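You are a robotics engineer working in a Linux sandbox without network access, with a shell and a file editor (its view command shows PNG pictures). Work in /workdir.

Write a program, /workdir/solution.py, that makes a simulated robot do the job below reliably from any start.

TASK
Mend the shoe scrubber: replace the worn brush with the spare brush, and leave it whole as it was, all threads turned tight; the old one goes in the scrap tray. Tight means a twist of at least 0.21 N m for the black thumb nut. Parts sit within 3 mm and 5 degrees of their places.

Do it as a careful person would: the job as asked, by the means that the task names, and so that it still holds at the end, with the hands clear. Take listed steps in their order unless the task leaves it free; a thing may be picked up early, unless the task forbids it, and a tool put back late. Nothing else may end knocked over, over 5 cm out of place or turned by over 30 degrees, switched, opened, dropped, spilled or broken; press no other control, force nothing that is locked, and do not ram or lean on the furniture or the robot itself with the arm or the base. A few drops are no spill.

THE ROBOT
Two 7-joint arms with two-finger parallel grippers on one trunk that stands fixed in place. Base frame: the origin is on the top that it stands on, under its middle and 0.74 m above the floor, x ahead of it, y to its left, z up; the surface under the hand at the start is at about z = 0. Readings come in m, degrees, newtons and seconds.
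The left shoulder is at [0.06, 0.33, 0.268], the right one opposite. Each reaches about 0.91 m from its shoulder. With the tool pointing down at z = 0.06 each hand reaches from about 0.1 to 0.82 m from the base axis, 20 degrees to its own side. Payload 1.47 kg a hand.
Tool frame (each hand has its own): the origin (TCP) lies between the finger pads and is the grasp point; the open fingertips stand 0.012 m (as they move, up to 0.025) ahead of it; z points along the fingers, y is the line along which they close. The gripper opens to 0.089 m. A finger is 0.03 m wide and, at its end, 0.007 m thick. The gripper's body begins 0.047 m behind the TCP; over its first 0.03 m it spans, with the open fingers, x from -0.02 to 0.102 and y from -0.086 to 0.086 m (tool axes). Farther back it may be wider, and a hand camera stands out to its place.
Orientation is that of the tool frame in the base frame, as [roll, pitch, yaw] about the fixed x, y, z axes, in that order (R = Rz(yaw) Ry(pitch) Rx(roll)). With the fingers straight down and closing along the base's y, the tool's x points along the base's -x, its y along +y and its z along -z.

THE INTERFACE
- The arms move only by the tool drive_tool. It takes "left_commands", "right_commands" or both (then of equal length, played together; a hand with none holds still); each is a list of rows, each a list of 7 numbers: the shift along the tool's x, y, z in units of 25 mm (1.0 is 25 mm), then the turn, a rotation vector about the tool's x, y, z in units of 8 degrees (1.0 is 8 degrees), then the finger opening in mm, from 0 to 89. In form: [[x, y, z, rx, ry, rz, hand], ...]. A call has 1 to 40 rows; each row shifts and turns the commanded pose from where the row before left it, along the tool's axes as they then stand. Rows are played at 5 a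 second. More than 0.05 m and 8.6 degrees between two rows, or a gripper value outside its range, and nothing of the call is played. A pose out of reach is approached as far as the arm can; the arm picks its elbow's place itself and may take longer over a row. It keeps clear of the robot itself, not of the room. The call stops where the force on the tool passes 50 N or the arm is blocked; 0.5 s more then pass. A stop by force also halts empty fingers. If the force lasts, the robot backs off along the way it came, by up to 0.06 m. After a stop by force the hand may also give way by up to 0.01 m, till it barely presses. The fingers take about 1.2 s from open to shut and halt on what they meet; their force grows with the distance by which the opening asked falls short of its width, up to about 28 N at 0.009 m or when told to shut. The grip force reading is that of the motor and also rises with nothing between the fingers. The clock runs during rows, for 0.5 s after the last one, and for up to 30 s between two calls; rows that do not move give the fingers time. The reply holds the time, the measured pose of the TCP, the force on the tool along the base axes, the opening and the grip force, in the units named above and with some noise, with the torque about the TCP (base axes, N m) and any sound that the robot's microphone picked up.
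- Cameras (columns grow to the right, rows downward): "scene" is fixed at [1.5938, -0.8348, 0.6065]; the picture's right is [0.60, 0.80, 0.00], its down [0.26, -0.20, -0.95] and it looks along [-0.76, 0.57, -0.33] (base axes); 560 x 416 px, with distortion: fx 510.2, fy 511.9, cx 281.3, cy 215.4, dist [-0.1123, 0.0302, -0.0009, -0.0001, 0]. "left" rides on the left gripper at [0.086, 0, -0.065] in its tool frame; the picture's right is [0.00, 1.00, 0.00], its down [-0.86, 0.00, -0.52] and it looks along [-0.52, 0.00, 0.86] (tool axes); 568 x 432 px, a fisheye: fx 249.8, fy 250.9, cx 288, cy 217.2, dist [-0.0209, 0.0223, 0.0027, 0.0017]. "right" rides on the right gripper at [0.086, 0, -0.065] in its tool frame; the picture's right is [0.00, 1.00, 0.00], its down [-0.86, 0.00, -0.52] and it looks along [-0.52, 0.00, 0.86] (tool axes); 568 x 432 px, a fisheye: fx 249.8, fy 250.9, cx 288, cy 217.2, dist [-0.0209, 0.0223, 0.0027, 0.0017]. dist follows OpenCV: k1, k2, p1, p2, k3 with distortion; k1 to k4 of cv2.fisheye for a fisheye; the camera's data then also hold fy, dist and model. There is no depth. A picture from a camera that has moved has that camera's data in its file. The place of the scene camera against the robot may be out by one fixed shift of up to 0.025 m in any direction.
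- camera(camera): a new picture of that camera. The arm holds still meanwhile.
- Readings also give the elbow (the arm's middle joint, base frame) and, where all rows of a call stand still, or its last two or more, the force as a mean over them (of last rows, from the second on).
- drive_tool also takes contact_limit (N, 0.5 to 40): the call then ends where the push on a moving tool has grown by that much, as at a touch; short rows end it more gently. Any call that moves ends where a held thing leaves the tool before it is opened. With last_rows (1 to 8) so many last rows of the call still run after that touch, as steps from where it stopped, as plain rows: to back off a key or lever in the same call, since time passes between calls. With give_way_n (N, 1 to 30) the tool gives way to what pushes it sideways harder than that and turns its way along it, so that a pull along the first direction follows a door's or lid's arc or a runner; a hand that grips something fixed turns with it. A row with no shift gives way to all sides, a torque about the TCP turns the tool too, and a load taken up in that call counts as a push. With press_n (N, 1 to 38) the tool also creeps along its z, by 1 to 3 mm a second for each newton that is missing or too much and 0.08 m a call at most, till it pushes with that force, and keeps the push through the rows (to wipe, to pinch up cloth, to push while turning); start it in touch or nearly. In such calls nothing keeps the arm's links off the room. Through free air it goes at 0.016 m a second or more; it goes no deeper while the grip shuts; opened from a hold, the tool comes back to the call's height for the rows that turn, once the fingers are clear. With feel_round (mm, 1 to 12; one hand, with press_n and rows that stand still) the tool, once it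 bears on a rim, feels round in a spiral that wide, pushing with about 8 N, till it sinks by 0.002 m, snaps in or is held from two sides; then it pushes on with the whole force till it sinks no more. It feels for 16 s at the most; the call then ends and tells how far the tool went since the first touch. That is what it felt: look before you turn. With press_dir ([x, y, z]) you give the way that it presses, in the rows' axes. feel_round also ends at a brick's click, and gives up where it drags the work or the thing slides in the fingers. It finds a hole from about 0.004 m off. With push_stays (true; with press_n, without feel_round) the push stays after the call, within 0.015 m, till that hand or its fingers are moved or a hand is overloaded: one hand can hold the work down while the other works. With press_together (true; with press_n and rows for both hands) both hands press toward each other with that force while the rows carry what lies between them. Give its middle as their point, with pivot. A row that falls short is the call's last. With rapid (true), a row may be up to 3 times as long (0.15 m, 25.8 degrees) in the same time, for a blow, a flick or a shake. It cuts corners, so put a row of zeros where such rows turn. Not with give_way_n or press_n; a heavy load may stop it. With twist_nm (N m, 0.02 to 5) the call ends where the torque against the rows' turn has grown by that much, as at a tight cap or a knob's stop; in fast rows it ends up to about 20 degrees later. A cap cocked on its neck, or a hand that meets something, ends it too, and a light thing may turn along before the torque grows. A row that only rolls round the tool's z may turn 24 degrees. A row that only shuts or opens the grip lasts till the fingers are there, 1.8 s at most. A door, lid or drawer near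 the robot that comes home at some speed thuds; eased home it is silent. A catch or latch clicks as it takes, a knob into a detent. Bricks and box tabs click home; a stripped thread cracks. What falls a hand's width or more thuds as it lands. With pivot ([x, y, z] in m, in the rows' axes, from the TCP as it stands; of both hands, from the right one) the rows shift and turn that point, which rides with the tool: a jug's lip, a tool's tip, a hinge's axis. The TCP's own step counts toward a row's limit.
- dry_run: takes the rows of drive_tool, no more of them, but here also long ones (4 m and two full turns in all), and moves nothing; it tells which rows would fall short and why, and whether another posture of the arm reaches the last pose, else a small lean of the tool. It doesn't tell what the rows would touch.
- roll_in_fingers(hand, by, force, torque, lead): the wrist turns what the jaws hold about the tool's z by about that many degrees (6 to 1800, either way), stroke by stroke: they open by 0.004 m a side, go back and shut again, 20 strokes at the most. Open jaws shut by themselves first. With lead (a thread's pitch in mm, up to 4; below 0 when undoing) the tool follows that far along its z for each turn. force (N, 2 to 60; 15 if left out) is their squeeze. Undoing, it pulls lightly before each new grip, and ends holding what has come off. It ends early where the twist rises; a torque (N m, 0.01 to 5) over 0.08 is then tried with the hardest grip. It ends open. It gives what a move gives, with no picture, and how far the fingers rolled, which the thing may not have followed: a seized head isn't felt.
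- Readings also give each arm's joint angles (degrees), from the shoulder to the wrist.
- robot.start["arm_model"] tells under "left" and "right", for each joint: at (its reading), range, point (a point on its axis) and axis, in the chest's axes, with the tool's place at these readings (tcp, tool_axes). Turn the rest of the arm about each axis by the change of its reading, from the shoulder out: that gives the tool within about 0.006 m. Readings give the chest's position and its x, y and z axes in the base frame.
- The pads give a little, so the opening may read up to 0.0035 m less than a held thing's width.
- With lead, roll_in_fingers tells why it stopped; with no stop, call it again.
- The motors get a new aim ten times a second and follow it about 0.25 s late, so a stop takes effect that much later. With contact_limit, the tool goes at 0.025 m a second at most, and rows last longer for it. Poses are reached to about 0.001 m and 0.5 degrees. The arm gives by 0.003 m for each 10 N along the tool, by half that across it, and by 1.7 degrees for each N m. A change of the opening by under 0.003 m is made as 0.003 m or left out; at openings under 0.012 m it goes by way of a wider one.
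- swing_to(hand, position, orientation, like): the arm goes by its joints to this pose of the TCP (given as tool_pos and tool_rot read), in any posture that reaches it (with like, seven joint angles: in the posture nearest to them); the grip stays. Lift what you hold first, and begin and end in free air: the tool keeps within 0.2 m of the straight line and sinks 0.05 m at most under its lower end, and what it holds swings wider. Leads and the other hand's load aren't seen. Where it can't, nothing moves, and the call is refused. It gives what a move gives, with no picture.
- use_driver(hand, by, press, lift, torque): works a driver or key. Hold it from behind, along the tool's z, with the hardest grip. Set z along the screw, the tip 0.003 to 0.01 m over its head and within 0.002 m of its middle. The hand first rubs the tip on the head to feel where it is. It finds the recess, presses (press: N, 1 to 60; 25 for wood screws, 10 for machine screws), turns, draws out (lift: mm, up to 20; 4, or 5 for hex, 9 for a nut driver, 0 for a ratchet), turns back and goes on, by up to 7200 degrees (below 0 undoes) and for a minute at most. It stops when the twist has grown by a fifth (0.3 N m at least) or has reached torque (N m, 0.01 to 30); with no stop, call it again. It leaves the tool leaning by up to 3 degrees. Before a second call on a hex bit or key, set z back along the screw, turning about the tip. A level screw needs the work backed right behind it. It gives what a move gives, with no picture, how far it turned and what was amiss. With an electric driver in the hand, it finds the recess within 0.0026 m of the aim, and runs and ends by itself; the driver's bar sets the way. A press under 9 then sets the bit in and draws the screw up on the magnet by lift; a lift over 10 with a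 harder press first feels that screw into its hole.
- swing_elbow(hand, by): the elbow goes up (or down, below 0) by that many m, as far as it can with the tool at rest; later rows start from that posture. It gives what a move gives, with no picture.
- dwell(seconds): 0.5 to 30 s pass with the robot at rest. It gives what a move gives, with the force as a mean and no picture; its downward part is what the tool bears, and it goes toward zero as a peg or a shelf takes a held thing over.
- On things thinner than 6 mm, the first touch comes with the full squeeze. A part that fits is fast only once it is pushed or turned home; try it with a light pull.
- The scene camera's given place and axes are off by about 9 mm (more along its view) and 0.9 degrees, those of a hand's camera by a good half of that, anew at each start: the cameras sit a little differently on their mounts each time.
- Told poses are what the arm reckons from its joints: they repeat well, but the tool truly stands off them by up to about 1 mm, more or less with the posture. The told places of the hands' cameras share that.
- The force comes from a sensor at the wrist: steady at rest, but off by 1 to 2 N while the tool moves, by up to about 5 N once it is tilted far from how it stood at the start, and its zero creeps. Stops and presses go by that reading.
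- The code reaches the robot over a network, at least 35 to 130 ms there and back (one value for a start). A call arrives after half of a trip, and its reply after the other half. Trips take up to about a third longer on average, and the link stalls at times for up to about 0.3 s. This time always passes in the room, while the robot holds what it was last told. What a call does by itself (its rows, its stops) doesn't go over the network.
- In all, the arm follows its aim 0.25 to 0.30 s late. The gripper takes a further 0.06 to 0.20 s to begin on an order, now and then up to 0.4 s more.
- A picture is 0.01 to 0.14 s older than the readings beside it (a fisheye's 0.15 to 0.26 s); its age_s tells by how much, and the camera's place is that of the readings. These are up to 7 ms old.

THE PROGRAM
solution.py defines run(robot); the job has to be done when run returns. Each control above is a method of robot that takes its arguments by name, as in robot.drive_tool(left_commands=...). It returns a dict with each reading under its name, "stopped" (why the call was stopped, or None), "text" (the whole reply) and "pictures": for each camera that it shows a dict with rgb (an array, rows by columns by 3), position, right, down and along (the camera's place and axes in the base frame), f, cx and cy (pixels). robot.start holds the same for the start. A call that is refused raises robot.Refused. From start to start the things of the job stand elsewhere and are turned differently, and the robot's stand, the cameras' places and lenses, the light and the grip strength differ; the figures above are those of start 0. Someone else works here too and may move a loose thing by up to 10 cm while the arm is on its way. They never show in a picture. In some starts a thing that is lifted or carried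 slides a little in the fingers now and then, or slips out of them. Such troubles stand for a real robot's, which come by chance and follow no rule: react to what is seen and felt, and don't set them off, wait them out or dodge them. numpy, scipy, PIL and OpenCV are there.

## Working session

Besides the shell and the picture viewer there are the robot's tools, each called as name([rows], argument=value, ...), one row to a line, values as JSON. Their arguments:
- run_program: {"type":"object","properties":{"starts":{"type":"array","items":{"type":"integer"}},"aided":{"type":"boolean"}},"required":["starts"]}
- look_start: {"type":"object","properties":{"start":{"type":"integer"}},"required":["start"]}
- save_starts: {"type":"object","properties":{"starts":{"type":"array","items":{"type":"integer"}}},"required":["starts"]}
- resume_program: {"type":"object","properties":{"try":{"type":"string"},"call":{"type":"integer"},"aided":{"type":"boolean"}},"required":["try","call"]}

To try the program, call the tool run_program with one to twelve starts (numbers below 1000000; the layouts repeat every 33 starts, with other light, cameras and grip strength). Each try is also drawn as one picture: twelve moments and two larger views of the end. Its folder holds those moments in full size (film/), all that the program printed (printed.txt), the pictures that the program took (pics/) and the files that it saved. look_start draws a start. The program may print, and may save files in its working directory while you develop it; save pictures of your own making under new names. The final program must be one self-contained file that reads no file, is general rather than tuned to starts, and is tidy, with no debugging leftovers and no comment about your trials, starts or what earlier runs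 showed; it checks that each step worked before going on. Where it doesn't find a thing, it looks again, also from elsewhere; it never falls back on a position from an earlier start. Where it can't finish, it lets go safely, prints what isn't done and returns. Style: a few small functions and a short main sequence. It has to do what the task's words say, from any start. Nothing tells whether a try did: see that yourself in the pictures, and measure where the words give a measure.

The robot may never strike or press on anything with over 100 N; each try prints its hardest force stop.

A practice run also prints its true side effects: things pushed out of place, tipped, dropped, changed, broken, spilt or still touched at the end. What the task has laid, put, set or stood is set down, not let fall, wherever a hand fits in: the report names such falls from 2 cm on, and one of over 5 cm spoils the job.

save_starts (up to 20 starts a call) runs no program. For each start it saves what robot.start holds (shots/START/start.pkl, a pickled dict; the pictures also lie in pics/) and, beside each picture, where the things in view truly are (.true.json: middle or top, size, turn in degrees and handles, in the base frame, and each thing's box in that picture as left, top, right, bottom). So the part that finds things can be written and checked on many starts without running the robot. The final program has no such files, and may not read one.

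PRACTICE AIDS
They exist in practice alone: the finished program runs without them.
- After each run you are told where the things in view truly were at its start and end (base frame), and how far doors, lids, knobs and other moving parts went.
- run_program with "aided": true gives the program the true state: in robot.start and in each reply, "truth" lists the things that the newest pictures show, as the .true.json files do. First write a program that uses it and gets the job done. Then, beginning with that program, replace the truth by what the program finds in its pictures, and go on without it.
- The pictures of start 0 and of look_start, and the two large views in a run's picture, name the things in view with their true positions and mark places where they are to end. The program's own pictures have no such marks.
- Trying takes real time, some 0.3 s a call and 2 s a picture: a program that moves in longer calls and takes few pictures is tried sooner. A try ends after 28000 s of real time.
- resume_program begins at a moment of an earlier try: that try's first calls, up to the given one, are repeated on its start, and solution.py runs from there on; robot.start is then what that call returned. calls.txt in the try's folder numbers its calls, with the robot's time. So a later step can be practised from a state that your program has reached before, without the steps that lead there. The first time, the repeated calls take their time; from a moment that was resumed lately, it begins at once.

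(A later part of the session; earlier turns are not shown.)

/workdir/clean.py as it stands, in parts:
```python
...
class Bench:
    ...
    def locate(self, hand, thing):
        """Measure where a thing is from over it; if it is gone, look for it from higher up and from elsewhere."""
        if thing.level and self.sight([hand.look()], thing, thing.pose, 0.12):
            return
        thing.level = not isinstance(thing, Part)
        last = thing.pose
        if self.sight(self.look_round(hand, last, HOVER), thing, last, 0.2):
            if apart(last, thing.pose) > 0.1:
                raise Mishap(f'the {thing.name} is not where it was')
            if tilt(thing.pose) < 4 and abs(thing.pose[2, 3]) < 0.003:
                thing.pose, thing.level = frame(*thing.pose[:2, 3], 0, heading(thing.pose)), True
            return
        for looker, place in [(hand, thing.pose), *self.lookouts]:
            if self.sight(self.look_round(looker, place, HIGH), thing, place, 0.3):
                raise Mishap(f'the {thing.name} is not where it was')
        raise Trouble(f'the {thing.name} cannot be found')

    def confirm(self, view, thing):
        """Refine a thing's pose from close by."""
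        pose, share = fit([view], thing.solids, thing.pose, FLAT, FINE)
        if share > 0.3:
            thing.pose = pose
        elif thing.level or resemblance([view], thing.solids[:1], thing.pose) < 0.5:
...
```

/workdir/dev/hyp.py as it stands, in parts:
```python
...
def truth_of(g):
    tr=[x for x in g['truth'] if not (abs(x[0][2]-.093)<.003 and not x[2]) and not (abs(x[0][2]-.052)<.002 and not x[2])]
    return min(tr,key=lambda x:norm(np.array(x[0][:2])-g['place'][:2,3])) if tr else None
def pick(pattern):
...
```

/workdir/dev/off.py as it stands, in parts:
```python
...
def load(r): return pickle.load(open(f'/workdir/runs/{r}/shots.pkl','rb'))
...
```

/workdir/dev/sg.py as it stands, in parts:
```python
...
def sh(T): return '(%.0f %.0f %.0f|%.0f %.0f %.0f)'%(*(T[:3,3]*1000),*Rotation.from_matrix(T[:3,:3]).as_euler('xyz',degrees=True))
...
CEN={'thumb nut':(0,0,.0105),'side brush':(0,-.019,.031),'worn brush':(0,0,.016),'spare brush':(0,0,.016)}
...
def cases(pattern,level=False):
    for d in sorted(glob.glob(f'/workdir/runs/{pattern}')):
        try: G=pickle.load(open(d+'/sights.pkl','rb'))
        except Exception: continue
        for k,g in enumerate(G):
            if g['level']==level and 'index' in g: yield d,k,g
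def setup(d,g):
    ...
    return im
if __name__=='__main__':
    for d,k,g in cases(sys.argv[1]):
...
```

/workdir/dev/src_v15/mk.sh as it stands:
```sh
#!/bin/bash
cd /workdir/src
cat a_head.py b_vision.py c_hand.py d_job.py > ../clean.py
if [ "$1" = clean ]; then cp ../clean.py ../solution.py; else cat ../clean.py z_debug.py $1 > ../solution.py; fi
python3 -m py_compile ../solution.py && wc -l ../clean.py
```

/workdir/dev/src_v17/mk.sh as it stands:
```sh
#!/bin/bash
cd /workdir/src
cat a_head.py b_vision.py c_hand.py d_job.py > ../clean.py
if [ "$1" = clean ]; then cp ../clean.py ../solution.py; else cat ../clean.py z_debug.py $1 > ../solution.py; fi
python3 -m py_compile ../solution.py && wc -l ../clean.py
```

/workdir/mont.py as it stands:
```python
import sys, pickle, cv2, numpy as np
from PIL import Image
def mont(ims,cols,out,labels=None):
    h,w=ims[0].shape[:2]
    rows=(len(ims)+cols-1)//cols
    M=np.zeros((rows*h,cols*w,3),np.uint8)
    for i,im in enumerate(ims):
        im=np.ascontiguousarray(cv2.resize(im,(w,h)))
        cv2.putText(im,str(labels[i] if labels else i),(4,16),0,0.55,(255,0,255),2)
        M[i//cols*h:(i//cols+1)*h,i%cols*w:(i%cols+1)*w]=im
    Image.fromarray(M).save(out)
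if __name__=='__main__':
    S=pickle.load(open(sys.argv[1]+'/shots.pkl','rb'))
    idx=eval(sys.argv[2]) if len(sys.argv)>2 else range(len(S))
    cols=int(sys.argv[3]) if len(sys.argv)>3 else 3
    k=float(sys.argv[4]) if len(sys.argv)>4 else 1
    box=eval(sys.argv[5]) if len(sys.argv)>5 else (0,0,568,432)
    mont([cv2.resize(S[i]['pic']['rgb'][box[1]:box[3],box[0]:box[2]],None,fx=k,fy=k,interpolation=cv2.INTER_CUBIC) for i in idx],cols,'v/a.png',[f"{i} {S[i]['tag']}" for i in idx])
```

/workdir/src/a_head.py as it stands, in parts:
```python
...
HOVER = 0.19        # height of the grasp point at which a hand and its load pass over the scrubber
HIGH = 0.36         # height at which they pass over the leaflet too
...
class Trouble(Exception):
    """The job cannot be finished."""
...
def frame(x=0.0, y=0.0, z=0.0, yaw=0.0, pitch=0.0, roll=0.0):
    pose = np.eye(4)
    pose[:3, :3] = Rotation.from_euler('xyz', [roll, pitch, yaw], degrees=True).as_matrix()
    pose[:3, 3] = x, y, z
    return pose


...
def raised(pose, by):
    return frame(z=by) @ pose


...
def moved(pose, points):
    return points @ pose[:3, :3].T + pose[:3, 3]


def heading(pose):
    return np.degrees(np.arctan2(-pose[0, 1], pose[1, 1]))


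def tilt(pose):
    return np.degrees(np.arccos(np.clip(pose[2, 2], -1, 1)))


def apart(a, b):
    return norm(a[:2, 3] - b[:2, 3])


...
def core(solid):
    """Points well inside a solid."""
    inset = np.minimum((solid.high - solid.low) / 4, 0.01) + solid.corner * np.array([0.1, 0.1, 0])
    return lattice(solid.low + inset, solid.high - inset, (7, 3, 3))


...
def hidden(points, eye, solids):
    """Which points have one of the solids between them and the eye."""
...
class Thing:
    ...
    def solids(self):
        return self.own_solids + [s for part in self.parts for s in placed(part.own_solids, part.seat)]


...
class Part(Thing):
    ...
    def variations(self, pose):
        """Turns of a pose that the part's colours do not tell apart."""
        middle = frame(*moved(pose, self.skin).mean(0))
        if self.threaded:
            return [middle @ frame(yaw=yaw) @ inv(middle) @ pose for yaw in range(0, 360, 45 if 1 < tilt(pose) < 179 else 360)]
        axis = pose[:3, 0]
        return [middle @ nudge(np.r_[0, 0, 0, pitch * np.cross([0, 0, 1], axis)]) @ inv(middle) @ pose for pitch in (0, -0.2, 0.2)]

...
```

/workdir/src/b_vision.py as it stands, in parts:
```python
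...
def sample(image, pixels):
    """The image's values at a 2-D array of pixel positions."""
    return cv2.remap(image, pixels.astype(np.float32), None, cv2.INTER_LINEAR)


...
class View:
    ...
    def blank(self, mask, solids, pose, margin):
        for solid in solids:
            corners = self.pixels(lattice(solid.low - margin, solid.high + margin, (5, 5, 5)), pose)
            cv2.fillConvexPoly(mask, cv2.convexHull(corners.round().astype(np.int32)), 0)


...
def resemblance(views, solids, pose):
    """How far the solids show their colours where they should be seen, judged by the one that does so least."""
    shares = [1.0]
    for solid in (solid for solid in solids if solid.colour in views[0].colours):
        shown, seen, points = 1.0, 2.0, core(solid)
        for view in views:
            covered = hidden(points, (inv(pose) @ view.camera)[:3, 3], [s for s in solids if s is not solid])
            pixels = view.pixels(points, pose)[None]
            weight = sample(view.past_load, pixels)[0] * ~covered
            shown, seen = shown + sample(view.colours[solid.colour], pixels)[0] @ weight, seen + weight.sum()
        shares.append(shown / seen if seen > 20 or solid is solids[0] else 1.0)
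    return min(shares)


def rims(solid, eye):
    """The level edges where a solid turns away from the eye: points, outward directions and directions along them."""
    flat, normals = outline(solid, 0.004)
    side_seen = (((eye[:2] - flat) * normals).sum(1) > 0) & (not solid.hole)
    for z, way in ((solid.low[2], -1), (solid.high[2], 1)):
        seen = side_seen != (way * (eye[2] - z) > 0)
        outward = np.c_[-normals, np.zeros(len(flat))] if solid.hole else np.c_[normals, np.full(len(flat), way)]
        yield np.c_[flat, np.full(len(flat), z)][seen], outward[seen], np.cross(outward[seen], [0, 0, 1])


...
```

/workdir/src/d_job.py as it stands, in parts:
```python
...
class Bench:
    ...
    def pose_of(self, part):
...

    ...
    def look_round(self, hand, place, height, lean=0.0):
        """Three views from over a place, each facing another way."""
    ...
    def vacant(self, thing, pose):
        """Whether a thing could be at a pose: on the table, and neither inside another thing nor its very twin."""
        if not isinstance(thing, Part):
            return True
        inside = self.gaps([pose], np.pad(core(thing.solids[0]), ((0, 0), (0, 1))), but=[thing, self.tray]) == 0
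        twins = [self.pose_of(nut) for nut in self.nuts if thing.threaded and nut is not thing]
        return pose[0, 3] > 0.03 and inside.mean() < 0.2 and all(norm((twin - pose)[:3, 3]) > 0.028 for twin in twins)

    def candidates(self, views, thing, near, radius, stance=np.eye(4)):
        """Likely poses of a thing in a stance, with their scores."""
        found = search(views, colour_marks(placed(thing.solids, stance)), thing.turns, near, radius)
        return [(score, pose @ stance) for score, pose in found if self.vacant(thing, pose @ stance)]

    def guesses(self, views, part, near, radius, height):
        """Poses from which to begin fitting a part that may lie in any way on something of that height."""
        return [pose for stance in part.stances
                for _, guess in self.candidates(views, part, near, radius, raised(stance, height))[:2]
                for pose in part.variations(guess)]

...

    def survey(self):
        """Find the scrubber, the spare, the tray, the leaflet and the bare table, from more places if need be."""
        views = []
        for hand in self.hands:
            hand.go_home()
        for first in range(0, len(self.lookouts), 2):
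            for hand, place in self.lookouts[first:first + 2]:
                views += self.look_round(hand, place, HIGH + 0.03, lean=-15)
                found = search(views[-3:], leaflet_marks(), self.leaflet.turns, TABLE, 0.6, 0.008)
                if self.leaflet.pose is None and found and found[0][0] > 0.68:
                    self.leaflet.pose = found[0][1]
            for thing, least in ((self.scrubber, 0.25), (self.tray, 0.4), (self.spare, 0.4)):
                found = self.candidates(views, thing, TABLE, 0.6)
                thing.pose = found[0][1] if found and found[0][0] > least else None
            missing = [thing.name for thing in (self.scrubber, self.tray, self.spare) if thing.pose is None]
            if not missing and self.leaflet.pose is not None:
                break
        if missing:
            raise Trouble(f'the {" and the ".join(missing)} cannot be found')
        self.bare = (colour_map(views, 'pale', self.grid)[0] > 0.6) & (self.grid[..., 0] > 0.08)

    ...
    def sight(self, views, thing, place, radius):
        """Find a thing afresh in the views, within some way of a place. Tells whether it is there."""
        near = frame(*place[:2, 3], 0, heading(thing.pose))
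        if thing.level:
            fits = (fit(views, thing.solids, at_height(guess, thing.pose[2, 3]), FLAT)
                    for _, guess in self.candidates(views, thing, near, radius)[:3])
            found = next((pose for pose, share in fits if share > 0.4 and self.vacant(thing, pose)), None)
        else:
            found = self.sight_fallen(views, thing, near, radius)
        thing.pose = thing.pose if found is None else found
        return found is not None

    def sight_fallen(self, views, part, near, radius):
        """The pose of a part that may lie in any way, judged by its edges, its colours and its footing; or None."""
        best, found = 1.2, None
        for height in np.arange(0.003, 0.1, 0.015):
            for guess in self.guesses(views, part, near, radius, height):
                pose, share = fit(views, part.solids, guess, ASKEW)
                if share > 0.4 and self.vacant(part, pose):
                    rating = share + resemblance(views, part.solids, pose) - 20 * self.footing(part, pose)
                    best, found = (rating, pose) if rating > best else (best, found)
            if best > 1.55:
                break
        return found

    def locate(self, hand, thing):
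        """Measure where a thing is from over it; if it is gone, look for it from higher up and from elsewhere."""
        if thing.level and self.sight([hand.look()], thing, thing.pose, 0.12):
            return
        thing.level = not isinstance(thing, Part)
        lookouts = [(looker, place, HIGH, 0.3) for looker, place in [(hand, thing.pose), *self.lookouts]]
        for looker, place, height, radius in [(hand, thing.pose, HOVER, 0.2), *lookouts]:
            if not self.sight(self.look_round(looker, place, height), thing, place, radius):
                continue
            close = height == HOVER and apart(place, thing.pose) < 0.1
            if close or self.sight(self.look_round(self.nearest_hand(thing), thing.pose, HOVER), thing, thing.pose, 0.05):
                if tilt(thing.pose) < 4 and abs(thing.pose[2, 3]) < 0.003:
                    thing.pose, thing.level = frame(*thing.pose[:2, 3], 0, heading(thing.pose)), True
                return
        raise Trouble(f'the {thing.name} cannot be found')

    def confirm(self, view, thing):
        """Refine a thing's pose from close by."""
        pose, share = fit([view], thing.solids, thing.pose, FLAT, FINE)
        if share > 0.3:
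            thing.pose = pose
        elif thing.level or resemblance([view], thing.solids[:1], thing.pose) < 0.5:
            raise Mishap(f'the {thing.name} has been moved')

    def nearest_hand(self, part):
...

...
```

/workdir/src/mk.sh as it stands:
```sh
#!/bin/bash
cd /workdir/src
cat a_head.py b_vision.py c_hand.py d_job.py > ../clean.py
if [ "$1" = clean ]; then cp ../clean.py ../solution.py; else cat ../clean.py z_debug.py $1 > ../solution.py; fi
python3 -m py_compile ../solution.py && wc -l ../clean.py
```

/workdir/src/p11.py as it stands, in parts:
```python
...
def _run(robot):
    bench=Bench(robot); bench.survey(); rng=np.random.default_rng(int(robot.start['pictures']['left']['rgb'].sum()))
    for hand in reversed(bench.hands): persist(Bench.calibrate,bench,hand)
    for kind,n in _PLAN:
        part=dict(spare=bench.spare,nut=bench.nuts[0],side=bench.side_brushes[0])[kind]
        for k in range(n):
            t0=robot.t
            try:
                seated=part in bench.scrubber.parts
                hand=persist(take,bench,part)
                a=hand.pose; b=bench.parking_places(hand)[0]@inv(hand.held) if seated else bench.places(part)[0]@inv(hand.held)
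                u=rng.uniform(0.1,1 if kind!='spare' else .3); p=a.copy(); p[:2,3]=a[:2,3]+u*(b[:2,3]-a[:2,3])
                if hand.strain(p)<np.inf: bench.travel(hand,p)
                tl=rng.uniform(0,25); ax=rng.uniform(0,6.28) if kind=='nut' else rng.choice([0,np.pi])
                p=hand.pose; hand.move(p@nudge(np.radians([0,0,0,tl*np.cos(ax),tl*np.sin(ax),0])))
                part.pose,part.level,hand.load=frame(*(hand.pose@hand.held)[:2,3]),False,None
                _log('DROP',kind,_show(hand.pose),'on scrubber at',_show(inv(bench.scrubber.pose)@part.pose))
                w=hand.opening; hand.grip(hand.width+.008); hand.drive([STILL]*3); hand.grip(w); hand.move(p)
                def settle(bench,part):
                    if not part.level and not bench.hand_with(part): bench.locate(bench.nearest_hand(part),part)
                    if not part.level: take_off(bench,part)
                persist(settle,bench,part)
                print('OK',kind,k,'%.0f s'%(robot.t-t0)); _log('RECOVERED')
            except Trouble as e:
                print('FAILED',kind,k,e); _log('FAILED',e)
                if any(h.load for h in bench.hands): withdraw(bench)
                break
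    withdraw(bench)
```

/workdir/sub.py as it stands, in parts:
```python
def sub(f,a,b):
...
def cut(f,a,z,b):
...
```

```bash
cd /workdir/dev; while ! grep -q done hyp1.log; do sleep 5; done; cat > ana.py <<'EOF'
from sg import *
R=pickle.load(open(sys.argv[1],'rb'))
def res(h,force=False):
    v=[(a+1)/(n+2) for i,(c,(a,n)) in enumerate(h['res'].items()) if n>20 or (force and i==0)]
    return min(v,default=0.5)
def foot(h): return min(h['st'],h['gap']-min(h['low'],0))
def old(h): return h['share']+res(h,True)-20*min(abs(h['low']),h['gap']-min(h['low'],0))
def new(h): return h['share']+res(h)-20*foot(h)
def good(h): return h['e'][0]<7 and abs(h['e'][1])<12
def desc(h): return '%.2f(s%.2f r%.2f f%.0f rk%d h%.0f)'%(new(h),h['share'],res(h),foot(h)*1000,h['rank'],h['h']*1000) if h else '-'
if __name__=='__main__':
  for r in R:
    H=[h for h in r['H'] if h['vac'] and h['share']>0.4]
    T=max((h for h in H if good(h)),key=new,default=None); F=max((h for h in H if h['e'][0]>15),key=new,default=None)
    t=new(T) if T else 0; f=new(F) if F else 0
    if (r['inside'] and (t<1.4 or f>t-0.1)) or (not r['inside'] and f>1.15):
        print(r['d'].split('/')[-1][1:].replace('_start',':'),r['k'],r['name'][:5],r['radius'],r['inside'] and (r['truth'][2],round(r['truth'][0][2]*1000)),'T',desc(T),'F',desc(F),F and sh(F['pose']) or '')
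EOF
python3 ana.py hyp1.pkl 2>/dev/null | cut -c1-150
```

```text
16:2 4 thumb 0.1 (180, 11) T 1.37(s0.85 r0.52 f0 rk0 h3) F - 
16:2 9 side  0.1 (90, 72) T 0.93(s0.74 r0.20 f1 rk0 h33) F 0.50(s0.45 r0.06 f0 rk1 h48) (313 169 58|-8 2 -50)
16:2 11 side  0.3 (97, 32) T - F 0.99(s0.44 r0.55 f0 rk1 h33) (380 232 33|-6 12 -134)
16:2 13 side  0.3 (97, 32) T - F 0.58(s0.55 r0.07 f2 rk1 h3) (404 458 52|94 -1 -101)
16:3 10 worn  0.3 (0, 16) T - F 1.54(s0.87 r0.82 f8 rk0 h3) (105 -90 14|-163 -1 70)
16:4 5 side  0.1 (90, 33) T 0.83(s0.83 r0.01 f1 rk1 h3) F 0.33(s0.49 r0.04 f10 rk1 h33) (493 -189 62|78 13 96)
16:4 6 side  0.1 (90, 33) T 0.75(s0.74 r0.01 f0 rk1 h3) F 0.29(s0.51 r0.03 f13 rk0 h33) (505 -202 65|80 -13 106)
16:4 24 side  0.1 (0, 31) T 1.24(s0.95 r0.30 f1 rk1 h33) F - 
16:4 33 side  0.1 (64, 32) T 0.72(s0.69 r0.08 f3 rk0 h3) F 0.46(s0.63 r0.01 f9 rk0 h3) (397 509 -4|-92 -1 -1)
16:4 34 side  0.1 (64, 32) T 0.69(s0.66 r0.06 f2 rk0 h18) F 0.43(s0.47 r0.11 f8 rk1 h18) (391 584 58|76 -13 2)
17:10 29 side  0.3 (171, 31) T - F 0.57(s0.51 r0.06 f0 rk0 h63) (228 64 112|-177 -5 172)
17:10 30 side  0.3 (171, 31) T - F 0.54(s0.53 r0.01 f0 rk0 h18) (231 66 26|-101 8 173)
17:7 23 side  0.1 (90, 33) T 0.84(s0.76 r0.11 f1 rk1 h18) F 0.25(s0.40 r0.01 f8 rk2 h33) (237 64 2|-103 -2 -173)
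17:7 24 side  0.1 (90, 33) T 0.85(s0.79 r0.09 f1 rk1 h18) F 0.54(s0.41 r0.13 f0 rk1 h18) (253 89 35|-103 -6 -78)
17:9 26 thumb 0.1 (91, 40) T 1.35(s0.76 r0.60 f0 rk0 h18) F - 
17:9 27 thumb 0.1 (91, 40) T 1.36(s0.75 r0.61 f0 rk1 h33) F - 
17:9 30 thumb 0.3 (91, 40) T 1.07(s0.65 r0.41 f0 rk0 h33) F 0.73(s0.42 r0.31 f0 rk0 h18) (268 150 22|54 -2 -141)
17:9 37 side  0.1 (0, 31) T 1.01(s0.86 r0.15 f0 rk0 h3) F - 
17:9 39 side  0.1 (64, 32) T 0.69(s0.68 r0.04 f2 rk0 h18) F 0.47(s0.43 r0.13 f5 rk2 h3) (440 322 47|84 15 -90)
17:9 40 side  0.1 (64, 32) T 0.69(s0.70 r0.02 f1 rk1 h18) F 0.36(s0.50 r0.01 f7 rk0 h33) (436 376 1|-99 5 -80)
18:108 17 side  0.2 (0, 31) T 1.19(s0.96 r0.28 f2 rk0 h3) F 0.44(s0.40 r0.24 f10 rk2 h18) (379 344 41|105 2 89)
21:11 26 thumb 0.3 (90, 15) T 1.67(s0.86 r0.85 f2 rk1 h33) F 1.88(s0.90 r0.98 f0 rk0 h33) (204 185 61|2 3 0)
21:11 27 thumb 0.2 False T - F 1.28(s0.56 r0.76 f2 rk0 h33) (404 380 37|159 2 0)
21:11 36 side  0.3 (171, 31) T 1.27(s0.94 r0.36 f1 rk2 h3) F 0.94(s0.52 r0.42 f0 rk0 h18) (212 24 43|-12 -8 103)
21:11 53 side  0.3 (171, 31) T 1.19(s0.83 r0.38 f0 rk1 h3) F 0.79(s0.43 r0.36 f0 rk0 h18) (196 23 32|-11 -13 105)
21:11 56 side  0.2 (171, 31) T - F - 
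21:12 18 thumb 0.3 False T 1.79(s0.80 r0.99 f0 rk0 h93) F 1.95(s0.96 r0.98 f0 rk0 h18) (182 228 68|43 10 -23)
21:12 24 side  0.2 (90, 33) T 0.92(s0.80 r0.13 f0 rk0 h18) F 0.75(s0.44 r0.48 f9 rk4 h18) (416 413 39|90 0 -83)
21:12 25 side  0.2 (90, 33) T 0.74(s0.73 r0.01 f0 rk1 h18) F 0.52(s0.41 r0.11 f0 rk0 h33) (186 122 105|157 -2 1)
21:12 26 side  0.2 (0, 31) T 1.25(s0.91 r0.34 f0 rk0 h3) F 0.48(s0.45 r0.03 f0 rk1 h78) (199 180 102|96 -10 164)
21:12 28 side  0.2 (80, 89) T - F 0.53(s0.67 r0.01 f8 rk4 h18) (350 380 32|71 12 93)
21:12 29 side  0.3 (80, 89) T 0.66(s0.67 r0.01 f1 rk2 h63) F 0.60(s0.58 r0.16 f8 rk2 h3) (410 411 47|101 1 -83)
21:12 30 side  0.2 (80, 89) T - F -0.05(s0.44 r0.03 f26 rk0 h93) (62 25 101|-80 18 5)
21:12 31 side  0.3 (80, 89) T 0.70(s0.70 r0.01 f1 rk2 h63) F 0.74(s0.46 r0.28 f0 rk0 h93) (207 174 73|-2 -1 2)
21:13 25 side  0.2 (64, 32) T 0.70(s0.67 r0.06 f1 rk1 h3) F 1.39(s0.50 r0.89 f0 rk2 h48) (188 -55 36|-2 -6 144)
21:13 26 side  0.2 (64, 32) T 0.71(s0.70 r0.05 f2 rk1 h33) F 1.33(s0.44 r0.89 f0 rk1 h63) (216 -50 52|4 1 155)
21:13 27 side  0.2 (0, 31) T 1.12(s0.88 r0.25 f0 rk0 h3) F 0.70(s0.50 r0.31 f5 rk3 h3) (783 288 8|1 8 -84)
21:13 29 side  0.2 (95, 31) T 0.94(s0.89 r0.09 f2 rk0 h3) F 0.46(s0.53 r0.01 f4 rk4 h3) (429 348 6|-69 8 96)
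21:13 30 side  0.2 (95, 31) T 0.96(s0.88 r0.10 f1 rk0 h18) F 0.57(s0.47 r0.11 f1 rk1 h63) (338 148 80|-93 2 153)
21:13 31 side  0.2 (0, 31) T 1.08(s0.84 r0.25 f0 rk0 h18) F 0.61(s0.60 r0.01 f0 rk1 h18) (484 549 29|7 7 8)
21:13 33 side  0.2 (3, 36) T 1.22(s0.99 r0.30 f3 rk0 h3) F 1.31(s0.51 r0.80 f0 rk2 h63) (183 -49 40|-4 0 153)
21:13 34 side  0.2 (3, 36) T 1.09(s0.95 r0.21 f3 rk3 h18) F 1.42(s0.53 r0.89 f0 rk1 h63) (209 -60 37|-8 -1 151)
```

```bash
cd /workdir/dev; sed -i "s/if n>20 or (force and i==0)\]/if c!='steel' and (n>20 or (force and i==0))]/" ana.py; python3 ana.py hyp1.pkl 2>/dev/null | cut -c1-150
```

```text
16:2 4 thumb 0.1 (180, 11) T 1.37(s0.85 r0.52 f0 rk0 h3) F - 
16:2 11 side  0.3 (97, 32) T - F 1.24(s0.47 r0.86 f4 rk1 h33) (421 471 39|76 -1 -99)
16:2 12 side  0.1 False T - F 1.32(s0.40 r0.92 f0 rk2 h48) (384 243 99|173 10 -49)
16:2 13 side  0.3 (97, 32) T - F 1.27(s0.55 r0.76 f2 rk1 h3) (404 458 52|94 -1 -101)
16:2 17 side  0.3 False T - F 1.36(s0.41 r0.96 f0 rk0 h48) (303 163 113|177 8 135)
16:3 10 worn  0.3 (0, 16) T - F 1.54(s0.87 r0.82 f8 rk0 h3) (105 -90 14|-163 -1 70)
17:10 29 side  0.3 (171, 31) T - F 1.12(s0.42 r0.86 f8 rk1 h48) (404 370 49|107 1 -111)
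17:10 30 side  0.3 (171, 31) T - F 1.36(s0.47 r0.90 f0 rk1 h93) (223 7 41|-9 2 176)
17:10 31 side  0.3 False T - F 1.31(s0.51 r0.80 f0 rk2 h63) (220 -28 112|159 -1 -5)
17:9 26 thumb 0.1 (91, 40) T 1.35(s0.76 r0.60 f0 rk0 h18) F - 
17:9 27 thumb 0.1 (91, 40) T 1.36(s0.75 r0.61 f0 rk1 h33) F - 
17:9 30 thumb 0.3 (91, 40) T 1.07(s0.65 r0.41 f0 rk0 h33) F 0.73(s0.42 r0.31 f0 rk0 h18) (268 150 22|54 -2 -141)
21:11 26 thumb 0.3 (90, 15) T 1.67(s0.86 r0.85 f2 rk1 h33) F 1.88(s0.90 r0.98 f0 rk0 h33) (204 185 61|2 3 0)
21:11 27 thumb 0.2 False T - F 1.28(s0.56 r0.76 f2 rk0 h33) (404 380 37|159 2 0)
21:11 36 side  0.3 (171, 31) T 1.47(s0.94 r0.56 f1 rk2 h3) F 1.44(s0.52 r0.92 f0 rk0 h33) (256 77 36|-112 -5 14)
21:11 37 side  0.3 False T - F 1.36(s0.48 r0.99 f6 rk0 h48) (671 552 62|132 -4 -94)
21:11 39 side  0.3 False T - F 1.33(s0.72 r0.88 f14 rk1 h33) (384 371 17|58 -1 -76)
21:11 53 side  0.3 (171, 31) T 1.25(s0.83 r0.43 f0 rk1 h3) F 1.19(s0.49 r0.70 f0 rk0 h93) (232 123 56|-5 4 22)
21:11 56 side  0.2 (171, 31) T - F - 
21:12 18 thumb 0.3 False T 1.79(s0.80 r0.99 f0 rk0 h93) F 1.95(s0.96 r0.98 f0 rk0 h18) (182 228 68|43 10 -23)
21:12 28 side  0.2 (80, 89) T - F 1.31(s0.67 r0.80 f8 rk4 h18) (350 380 32|71 12 93)
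21:12 30 side  0.2 (80, 89) T - F 0.48(s0.42 r0.65 f29 rk3 h3) (363 181 6|68 2 105)
```

```bash
cd /workdir/dev; cat > ana2.py <<'EOF'
from ana import *
import ana
from collections import Counter
def rate(h): return h['share']+res(h)-30*foot(h)
ranks=Counter(); sh_=[]
for r in R:
    H=[h for h in r['H'] if h['vac'] and h['share']>0.58]
    T=max((h for h in H if good(h)),key=rate,default=None); F=max((h for h in H if h['e'][0]>15),key=rate,default=None)
    t=rate(T) if T else 0; f=rate(F) if F else 0
    if T and r['inside']:
        ok=[h for h in H if good(h) and rate(h)>max(t-0.15,1.15)]
        if ok: ranks[min(h['rank'] for h in ok)]+=1
        sh_.append((round(T['share'],2),round(t,2),r['name'][:2]))
    M=max((h for h in H if h['e'][0]<=15 and not good(h)),key=rate,default=None)
    if (r['inside'] and (t<1.3 or f>t-0.1 or (M and rate(M)>t))) or (not r['inside'] and f>1.1):
        print(r['d'].split('/')[-1][1:].replace('_start',':'),r['k'],r['name'][:5],r['radius'],r['inside'] and (r['truth'][2],round(r['truth'][0][2]*1000)),'T %.2f'%t,'F %.2f'%f,F and sh(F['pose']) or '','M %.2f %s'%(rate(M),np.round(M['e'])) if M else '')
print(ranks); print(sorted(sh_)[:12])
EOF
python3 ana2.py hyp1.pkl 2>/dev/null | cut -c1-200
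python3 - <<'EOF'
from sg import *
ims=[]
for run,K in (('016_start3',(10,)),('016_start2',(11,)),('021_start12',(28,))):
  for d,k,g in cases(run):
    if k in K:
        b,t,views=setup(d,g); print(g['truth'],sh(g['place']))
        for v in views: ims.append(v.picture['rgb'])
mont(ims,3,'/workdir/v/a.png')
EOF
```

```text
16:2 11 side  0.3 (97, 32) T 0.00 F 1.22 (348 236 69|-78 -18 130) 
16:2 13 side  0.3 (97, 32) T 0.00 F 1.05 (346 470 34|81 -2 79) 
16:3 10 worn  0.3 (0, 16) T 0.00 F 1.46 (105 -90 14|-163 -1 70) M 1.58 [ 4. 20.]
17:10 29 side  0.3 (171, 31) T 0.00 F 0.00  
17:10 30 side  0.3 (171, 31) T 0.00 F 0.00  
17:9 30 thumb 0.3 (91, 40) T 1.07 F 0.00  M 1.04 [ 7. -4.]
21:11 21 thumb 0.2 (90, 15) T 0.00 F 0.00  
21:11 26 thumb 0.3 (90, 15) T 1.65 F 1.88 (204 185 61|2 3 0) M 0.51 [  9. -17.]
21:11 39 side  0.3 False T 0.00 F 1.19 (384 371 17|58 -1 -76) 
21:11 53 side  0.3 (171, 31) T 1.24 F 0.81 (258 94 47|12 -1 -162) 
21:11 56 side  0.2 (171, 31) T 0.00 F 0.00  
21:12 18 thumb 0.3 False T 1.79 F 1.95 (182 228 68|43 10 -23) M 1.75 [  5. -14.]
21:12 28 side  0.2 (80, 89) T 0.00 F 1.23 (350 380 32|71 12 93) 
21:12 30 side  0.2 (80, 89) T 0.00 F 0.00  
Counter({0: 75, 1: 10, 2: 4})
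[(np.float64(0.65), np.float64(1.07), 'th'), (np.float64(0.66), np.float64(1.61), 'si'), (np.float64(0.67), np.float64(1.62), 'si'), (np.float64(0.67), np.float64(1.63), 'si'), (np.float64(0.68), np.f
[([0.102, -0.09, 0.016], -109.0, 0)] (283 -144 0|0 0 0)
[([0.668, 0.349, 0.032], -81.0, 97), ([0.258, 0.115, 0.052], -139.0, 0)] (591 555 0|0 0 0)
[([0.195, 0.186, 0.052], 93.0, 0), ([0.225, 0.082, 0.089], -84.0, 80)] (257 139 0|0 0 0)
```

View /workdir/v/a.png

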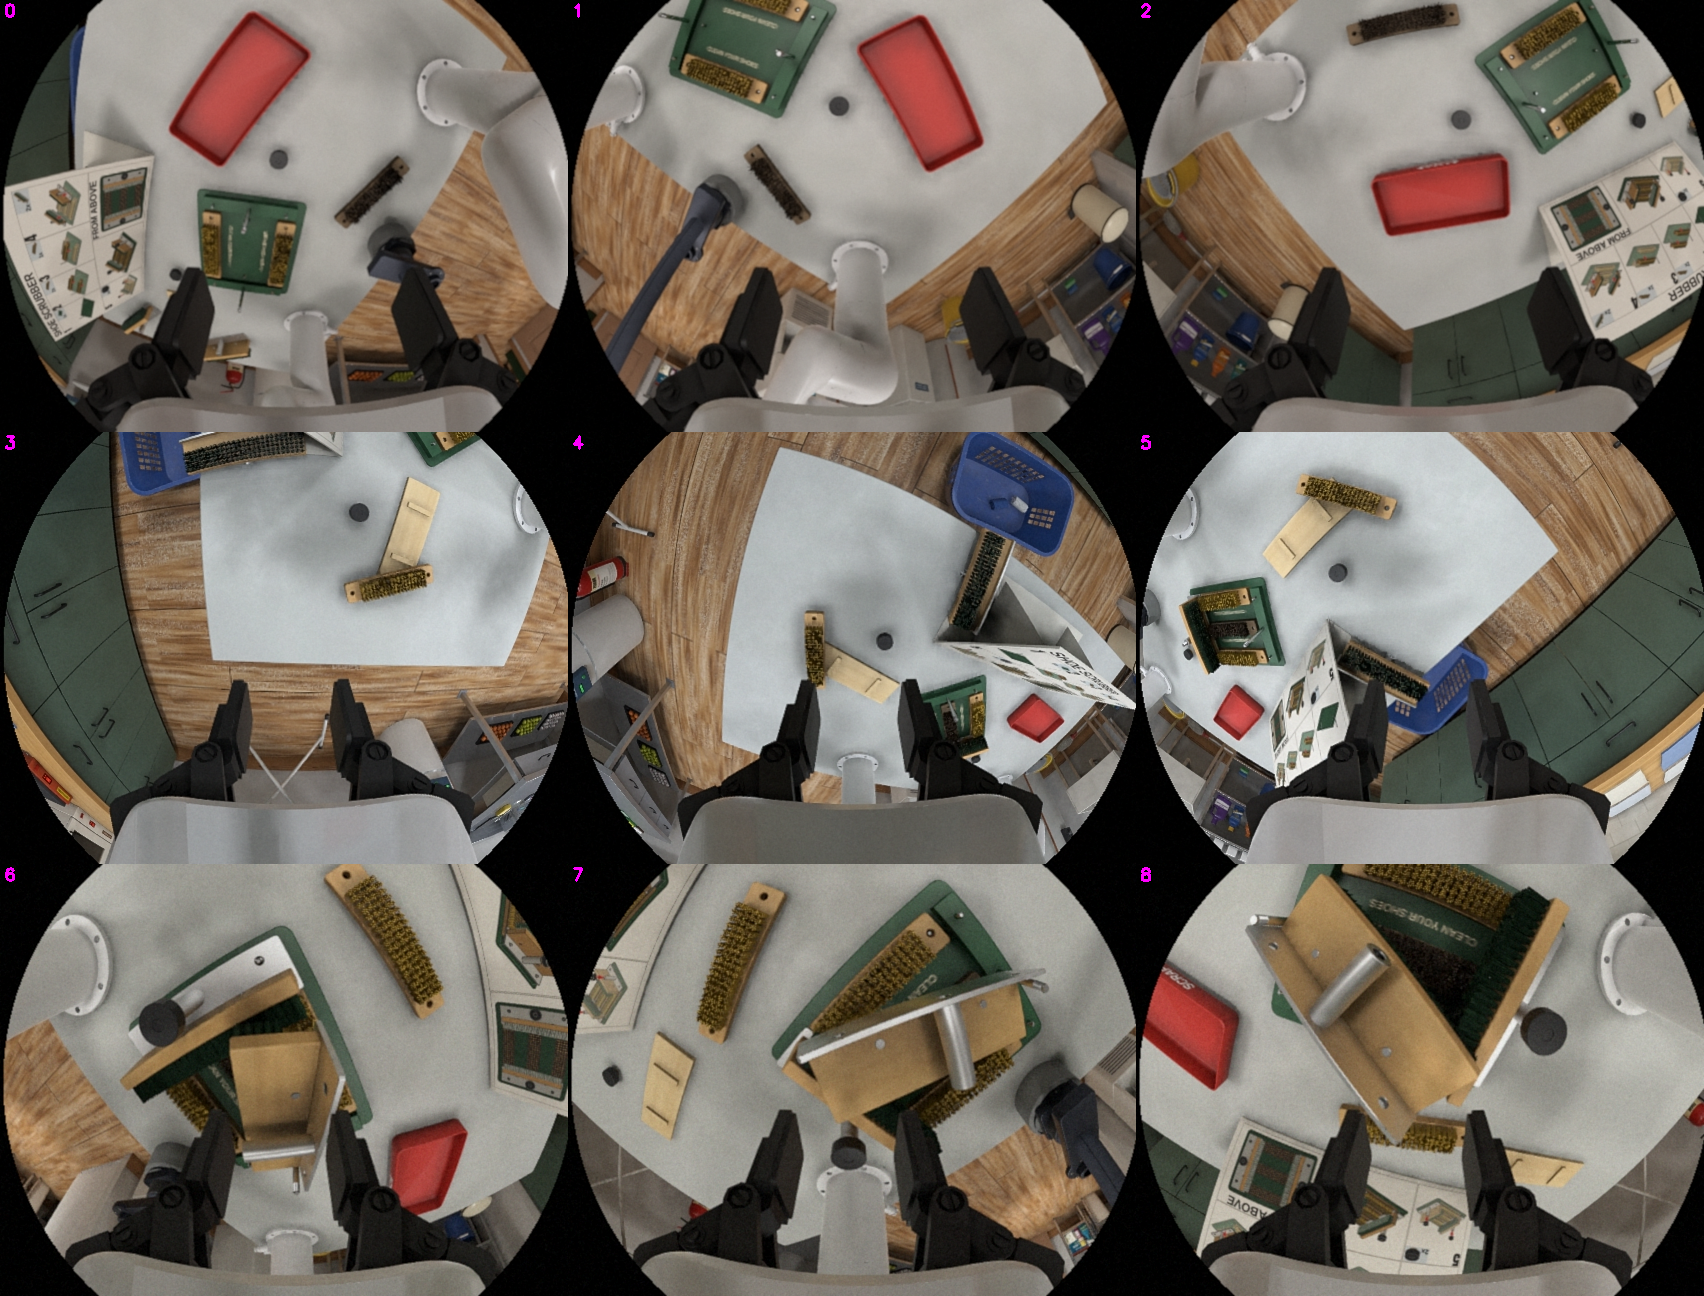

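```bash
cd /workdir/src; PYTHONPATH=.. python3 - <<'EOF'
from sub import *
cut('b_vision.py','''    shares = [1.0]
    for solid in (solid for solid in solids if solid.colour in views[0].colours)''','def rims(','''    shares = []
    for solid in (solid for solid in solids if solid.colour not in (None, 'any', 'steel')):
        shown, seen, points = 0.0, 0.0, core(solid)
        for view in views:
            covered = hidden(points, (inv(pose) @ view.camera)[:3, 3], [s for s in solids if s is not solid])
            pixels = view.pixels(points, pose)[None]
            weight = sample(view.past_load, pixels)[0] * ~covered
            shown, seen = shown + sample(view.colours[solid.colour], pixels)[0] @ weight, seen + weight.sum()
        shares += [shown / seen] if seen > 20 else []
    return min(shares, default=0.5)


''')
cut('d_job.py','''        """Whether a thing could be at a pose''','''    def candidates(''','''        """Whether a thing could be at a pose: on the table, and not inside another thing."""
        if not isinstance(thing, Part):
            return True
        inside = self.gaps([pose], np.pad(core(thing.solids[0]), ((0, 0), (0, 1))), but=[thing, self.tray]) == 0
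        return pose[0, 3] > 0.03 and inside.mean() < 0.2

''')
cut('d_job.py','''        return [pose for stance in part.stances''','''    def survey(self)''','''        return [part.pose] + [pose for stance in part.stances
                              for _, guess in self.candidates(views, part, near, radius, raised(stance, height))[:3]
                              for pose in part.variations(guess)]

    def footing(self, part, pose):
        """How far a part at this pose is from resting, on the table in one of its stances or on another thing."""
        heights, *resting = (np.sort(moved(at, part.skin)[:, 2]) for at in (pose, *part.stances))
        gaps = self.gaps([pose], np.pad(part.skin, ((0, 0), (0, 1))), but=[part, self.stand, self.leaflet])
        return min(np.abs(resting - heights).mean(1).min(), gaps.min() - min(heights[0], 0))

''')
sub('d_job.py','''        near = frame(*place[:2, 3], 0, heading(thing.pose))
        if thing.level:''','''        near = frame(*place[:2, 3], 0, heading(thing.pose))
        for view, twin in product(views, self.nuts):
            if thing in self.nuts and twin is not thing:
                view.blank(view.past_load, twin.solids, self.pose_of(twin), 0.002)
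        if thing.level:''')
sub('d_job.py','''                if share > 0.4 and self.vacant(part, pose):
                    rating = share + resemblance(views, part.solids, pose) - 20 * self.footing(part, pose)''','''                if share > 0.58 and self.vacant(part, pose):
                    rating = share + resemblance(views, part.solids, pose) - 30 * self.footing(part, pose)''')
cut('d_job.py','''        lookouts = [(looker, place, HIGH, 0.3)''','''    def confirm(self''','''        last = thing.pose
        if self.inspect(hand, thing, 0.2) and (apart(last, thing.pose) < 0.1 or self.inspect(self.nearest_hand(thing), thing)):
            return
        for looker, place in [(hand, last), *self.lookouts]:
            seen = self.sight(self.look_round(looker, place, HIGH), thing, place, 0.3)
            if seen and self.inspect(self.nearest_hand(thing), thing):
                return
        raise Trouble(f'the {thing.name} cannot be found')

    def inspect(self, hand, thing, radius=0.05):
        """Find a thing from three sides, close over the place where it is thought to be. Tells whether it is there."""
        found = self.sight(self.look_round(hand, thing.pose, HOVER + thing.pose[2, 3] / 2), thing, thing.pose, radius)
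        if found and tilt(thing.pose) < 4 and abs(thing.pose[2, 3]) < 0.003:
            thing.pose, thing.level = frame(*thing.pose[:2, 3], 0, heading(thing.pose)), True
        return found

''')
EOF
./mk.sh p11.py; cd ../dev; cat > sg6.py <<'EOF'
from hyp import *
def work2(c):
    d,k,g=c; b,t,views=setup(d,g); tr=truth_of(g); t0=time.time(); t.pose=frame(*g['place'][:2,3])
    ok=b.sight(views,t,g['place'],g['radius']); inside=bool(tr and norm(np.array(tr[0][:2])-g['place'][:2,3])<g['radius'])
    e=(norm(np.array(tr[0])-moved(t.pose,np.array(CEN[t.name])))*1000,tilt(t.pose)-(tr[2] or 0)) if tr else (999,0)
    bad=(ok and (e[0]>7 or abs(e[1])>12)) or (not ok and inside)
    return bad and '%s %d %s r%.1f %s %s err %.0f %.0f'%(d.split('/')[-1],k,g['name'],g['radius'],tr,ok and sh(t.pose),*e),time.time()-t0
if __name__=='__main__':
    L=pick(sys.argv[1]); T=[]
    with mp.Pool(2) as P:
        for r,t in P.imap(work2,L):
            T.append(t)
            if r: print(r,flush=True)
    print('done',len(T),np.round(np.percentile(T,[50,90,100])))
EOF
OMP_NUM_THREADS=1 OPENBLAS_NUM_THREADS=1 timeout 570 python3 sg6.py "*" 2>/dev/null | cut -c1-170
```

```text
1284 ../clean.py
016_start2 11 side brush r0.3 ([0.668, 0.349, 0.032], -81.0, 97) (348 236 69|-78 -18 130) err 366 -19
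016_start2 13 side brush r0.3 ([0.668, 0.349, 0.032], -81.0, 97) False err 303 -97
016_start3 10 worn brush r0.3 ([0.102, -0.09, 0.016], -109.0, 0) (101 -88 1|20 -0 70) err 4 20
017_start10 29 side brush r0.3 ([0.281, 0.369, 0.031], -57.0, 171) False err 166 -171
017_start10 30 side brush r0.3 ([0.281, 0.369, 0.031], -57.0, 171) False err 84 -171
017_start9 30 thumb nut r0.3 ([0.263, 0.142, 0.04], -38.0, 91) False err 240 -91
021_start11 21 thumb nut r0.2 ([0.411, -0.078, 0.015], 90.0, 90) False err 133 -90
021_start11 56 side brush r0.2 ([0.288, -0.107, 0.031], 92.0, 171) False err 162 -171
021_start12 28 side brush r0.2 ([0.225, 0.082, 0.089], -84.0, 80) False err 76 -80
021_start12 30 side brush r0.2 ([0.225, 0.082, 0.089], -84.0, 80) False err 71 -80
021_start13 21 thumb nut r0.2 ([0.478, -0.009, 0.015], -150.0, 90) (474 -2 12|78 -3 32) err 2 -12
```

```bash
cd /workdir/src; sed -e "s/^_PLAN=.*/_PLAN=[('spare',3),('nut',2),('side',4)]/" -e "s/^    bench=Bench(robot); bench.survey();/    bench=Bench(robot); bench.survey(); bench.side_brushes[0].grasps=[g for g in bench.side_brushes[0].grasps if g.width!=0.017];/" p11.py > p12.py; ./mk.sh p12.py
```

```text
1284 ../clean.py
```

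run_program(starts=[13,14,15,16], aided=true)

```text
start 13: the program ran to its end; ended at 1624 s after 764 calls; force stops 0; side effects: ss left was dropped, not set down; ss new was dropped, not set down; picture: runs/023_start13/film.png
truly, at the start (base frame, m): shoe scrubber base middle [0.221, 0.018, 0.048], turned -117.0 degrees; spare brush middle [0.435, 0.345, 0.024], turned 10.0 degrees; yellow sole brush middle [0.155, 0.051, 0.023], turned -117.0 degrees; yellow sole brush middle [0.287, -0.016, 0.023], turned -117.0 degrees; green side brush middle [0.261, 0.097, 0.052], turned 63.0 degrees; green side brush middle [0.181, -0.062, 0.052], turned -117.0 degrees; black thumb nut middle [0.27, 0.114, 0.093], turned -117.0 degrees; black thumb nut middle [0.172, -0.079, 0.094], turned -117.0 degrees; worn brush middle [0.221, 0.018, 0.023], turned -117.0 degrees; scrap top [0.39, -0.327, 0.004], turned -90.0 degrees; shoe scrubber leaflet middle [0.613, 0.015, 0.133], turned -92.0 degrees; scrap tray middle [0.39, -0.327, 0.018], turned -90.0 degrees; brush rest middle [0.392, 0.354, 0.008], turned -88.0 degrees
truly, at the end (base frame, m): shoe scrubber base middle [0.221, 0.018, 0.048], turned -117.0 degrees; spare brush middle [0.46, 0.52, 0.016], turned 0.0 degrees; yellow sole brush middle [0.155, 0.051, 0.023], turned -117.0 degrees; yellow sole brush middle [0.287, -0.016, 0.023], turned -117.0 degrees; green side brush middle [0.584, -0.326, 0.031], turned -120.0 degrees; green side brush middle [0.181, -0.062, 0.052], turned -117.0 degrees; black thumb nut middle [0.42, 0.172, 0.011], turned 149.0 degrees; black thumb nut middle [0.172, -0.079, 0.094], turned -117.0 degrees; worn brush middle [0.221, 0.018, 0.023], turned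 -117.0 degrees; scrap top [0.39, -0.327, 0.004], turned -90.0 degrees
OK spare 0 56 s
OK spare 1 270 s
OK spare 2 104 s
Trying again: the fingers did not get round the thumb nut.
solution.py:1328: UserWarning: Gimbal lock detected. Setting third angle to zero since it is not possible to uniquely determine all angles.
  if after: after(r,*a,**k)
OK nut 0 286 s
OK nut 1 232 s
OK side 0 82 s
OK side 1 165 s
OK side 2 248 s
OK side 3 115 s

start 14: the program ran to its end; ended at 947 s after 411 calls; force stops 0; side effects: ss new was dropped, not set down; picture: runs/023_start14/film.png
truly, at the start (base frame, m): shoe scrubber base middle [0.211, 0.03, 0.048], turned -70.0 degrees; spare brush middle [0.437, 0.387, 0.029], turned 40.0 degrees; yellow sole brush middle [0.141, 0.004, 0.023], turned -70.0 degrees; yellow sole brush middle [0.28, 0.056, 0.023], turned -70.0 degrees; green side brush middle [0.18, 0.113, 0.052], turned 110.0 degrees; green side brush middle [0.242, -0.053, 0.052], turned -70.0 degrees; black thumb nut middle [0.173, 0.131, 0.093], turned -70.0 degrees; black thumb nut middle [0.248, -0.071, 0.094], turned -70.0 degrees; worn brush middle [0.211, 0.03, 0.023], turned -70.0 degrees; scrap top [0.389, -0.307, 0.004], turned -113.0 degrees; shoe scrubber leaflet middle [0.594, 0.063, 0.133], turned -95.0 degrees; brush rest middle [0.404, 0.322, 0.008], turned -86.0 degrees; scrap tray middle [0.389, -0.307, 0.018], turned -113.0 degrees
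truly, at the end (base frame, m): shoe scrubber base middle [0.211, 0.03, 0.048], turned -70.0 degrees; spare brush middle [0.375, 0.084, 0.016], turned 96.0 degrees; yellow sole brush middle [0.141, 0.004, 0.023], turned -70.0 degrees; yellow sole brush middle [0.28, 0.056, 0.023], turned -70.0 degrees; green side brush middle [0.18, 0.114, 0.052], turned 110.0 degrees; green side brush middle [0.449, -0.04, 0.031], turned -8.0 degrees; black thumb nut middle [0.173, -0.223, 0.011], turned 177.0 degrees; worn brush middle [0.211, 0.03, 0.023], turned -70.0 degrees; scrap top [0.389, -0.307, 0.004], turned -113.0 degrees
OK spare 0 101 s
Trying again: the spare brush has been moved.
OK spare 1 47 s
OK spare 2 34 s
OK nut 0 125 s
FAILED nut 1 no hand can get at the thumb nut
OK side 0 46 s
OK side 1 95 s
FAILED side 2 no hand can get at the side brush

start 15: the program ran to its end; ended at 1192 s after 620 calls; force stops 0; side effects: ss left was dropped, not set down; ss new was dropped, not set down; picture: runs/023_start15/film.png
truly, at the start (base frame, m): shoe scrubber base middle [0.263, 0.111, 0.048], turned -95.0 degrees; spare brush middle [0.386, 0.483, 0.028], turned 71.0 degrees; yellow sole brush middle [0.189, 0.117, 0.023], turned -95.0 degrees; yellow sole brush middle [0.337, 0.105, 0.023], turned -95.0 degrees; green side brush middle [0.271, 0.2, 0.052], turned 85.0 degrees; green side brush middle [0.255, 0.023, 0.052], turned -95.0 degrees; black thumb nut middle [0.272, 0.219, 0.093], turned -95.0 degrees; black thumb nut middle [0.254, 0.004, 0.094], turned -95.0 degrees; worn brush middle [0.263, 0.111, 0.023], turned -95.0 degrees; scrap top [0.394, -0.231, 0.004], turned -84.0 degrees; shoe scrubber leaflet middle [0.594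, 0.146, 0.133], turned -90.0 degrees; scrap tray middle [0.394, -0.231, 0.018], turned -84.0 degrees; brush rest middle [0.375, 0.403, 0.008], turned -69.0 degrees
truly, at the end (base frame, m): shoe scrubber base middle [0.263, 0.111, 0.048], turned -95.0 degrees; spare brush middle [0.276, 0.487, 0.016], turned 58.0 degrees; yellow sole brush middle [0.189, 0.117, 0.023], turned -95.0 degrees; yellow sole brush middle [0.337, 0.105, 0.023], turned -95.0 degrees; green side brush middle [0.561, 0.606, 0.031], turned 105.0 degrees; green side brush middle [0.255, 0.023, 0.052], turned -95.0 degrees; black thumb nut middle [0.625, 0.458, 0.011], turned 151.0 degrees; black thumb nut middle [0.254, 0.004, 0.094], turned -95.0 degrees; worn brush middle [0.263, 0.111, 0.023], turned -95.0 degrees; scrap top [0.394, -0.231, 0.004], turned -84.0 degrees
OK spare 0 173 s
Trying again: the spare brush slipped out of the fingers.
OK spare 1 123 s
OK spare 2 34 s
OK nut 0 167 s
Trying again: the thumb nut slipped out of the fingers.
OK nut 1 95 s
Trying again: the left hand did not get where it was sent.
Trying again: the left hand did not get where it was sent.
Trying again: the side brush slipped out of the fingers.
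Trying again: the left hand did not get where it was sent.
Trying again: the left hand did not get where it was sent.
Trying again: the left hand did not get where it was sent.
OK side 0 186 s
Trying again: the left hand did not get where it was sent.
Trying again: the left hand did not get where it was sent.
Trying again: the left hand did not get where it was sent.
OK side 1 139 s
Trying again: the left hand did not get where it was sent.
Trying again: the left hand did not get where it was sent.
Trying again: the left hand did not get where it was sent.
OK side 2 96 s
OK side 3 120 s

start 16: the program ran to its end; ended at 894 s after 470 calls; force stops 0; side effects: ss left was dropped, not set down; ss new was dropped, not set down; picture: runs/023_start16/film.png
truly, at the start (base frame, m): shoe scrubber base middle [0.224, 0.097, 0.048], turned -107.0 degrees; spare brush middle [0.374, 0.502, 0.025], turned -83.0 degrees; yellow sole brush middle [0.153, 0.119, 0.023], turned -107.0 degrees; yellow sole brush middle [0.294, 0.075, 0.023], turned -107.0 degrees; green side brush middle [0.25, 0.182, 0.052], turned 73.0 degrees; green side brush middle [0.197, 0.012, 0.052], turned -107.0 degrees; black thumb nut middle [0.256, 0.2, 0.093], turned -107.0 degrees; black thumb nut middle [0.191, -0.006, 0.094], turned -107.0 degrees; worn brush middle [0.224, 0.097, 0.023], turned -107.0 degrees; scrap top [0.412, -0.219, 0.004], turned -95.0 degrees; brush rest middle [0.307, 0.444, 0.008], turned -112.0 degrees; shoe scrubber leaflet middle [0.57, 0.144, 0.133], turned -86.0 degrees; scrap tray middle [0.412, -0.219, 0.018], turned -95.0 degrees
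truly, at the end (base frame, m): shoe scrubber base middle [0.224, 0.097, 0.048], turned -107.0 degrees; spare brush middle [0.385, 0.372, 0.016], turned 86.0 degrees; yellow sole brush middle [0.153, 0.119, 0.023], turned -107.0 degrees; yellow sole brush middle [0.294, 0.075, 0.023], turned -107.0 degrees; green side brush middle [0.297, 0.181, 0.061], turned 130.0 degrees; green side brush middle [0.197, 0.012, 0.052], turned -107.0 degrees; black thumb nut middle [0.468, 0.446, 0.013], turned -18.0 degrees; black thumb nut middle [0.191, -0.006, 0.094], turned -107.0 degrees; worn brush middle [0.224, 0.097, 0.023], turned -107.0 degrees; scrap top [0.412, -0.219, 0.004], turned -95.0 degrees; brush rest middle [0.315, 0.438, 0.008], turned -113.0 degrees
OK spare 0 288 s
OK spare 1 35 s
OK spare 2 34 s
solution.py:1328: UserWarning: Gimbal lock detected. Setting third angle to zero since it is not possible to uniquely determine all angles.
  if after: after(r,*a,**k)
FAILED nut 0 no hand can get at the thumb nut
OK side 0 82 s
OK side 1 30 s
FAILED side 2 no hand can get at the side brush
```

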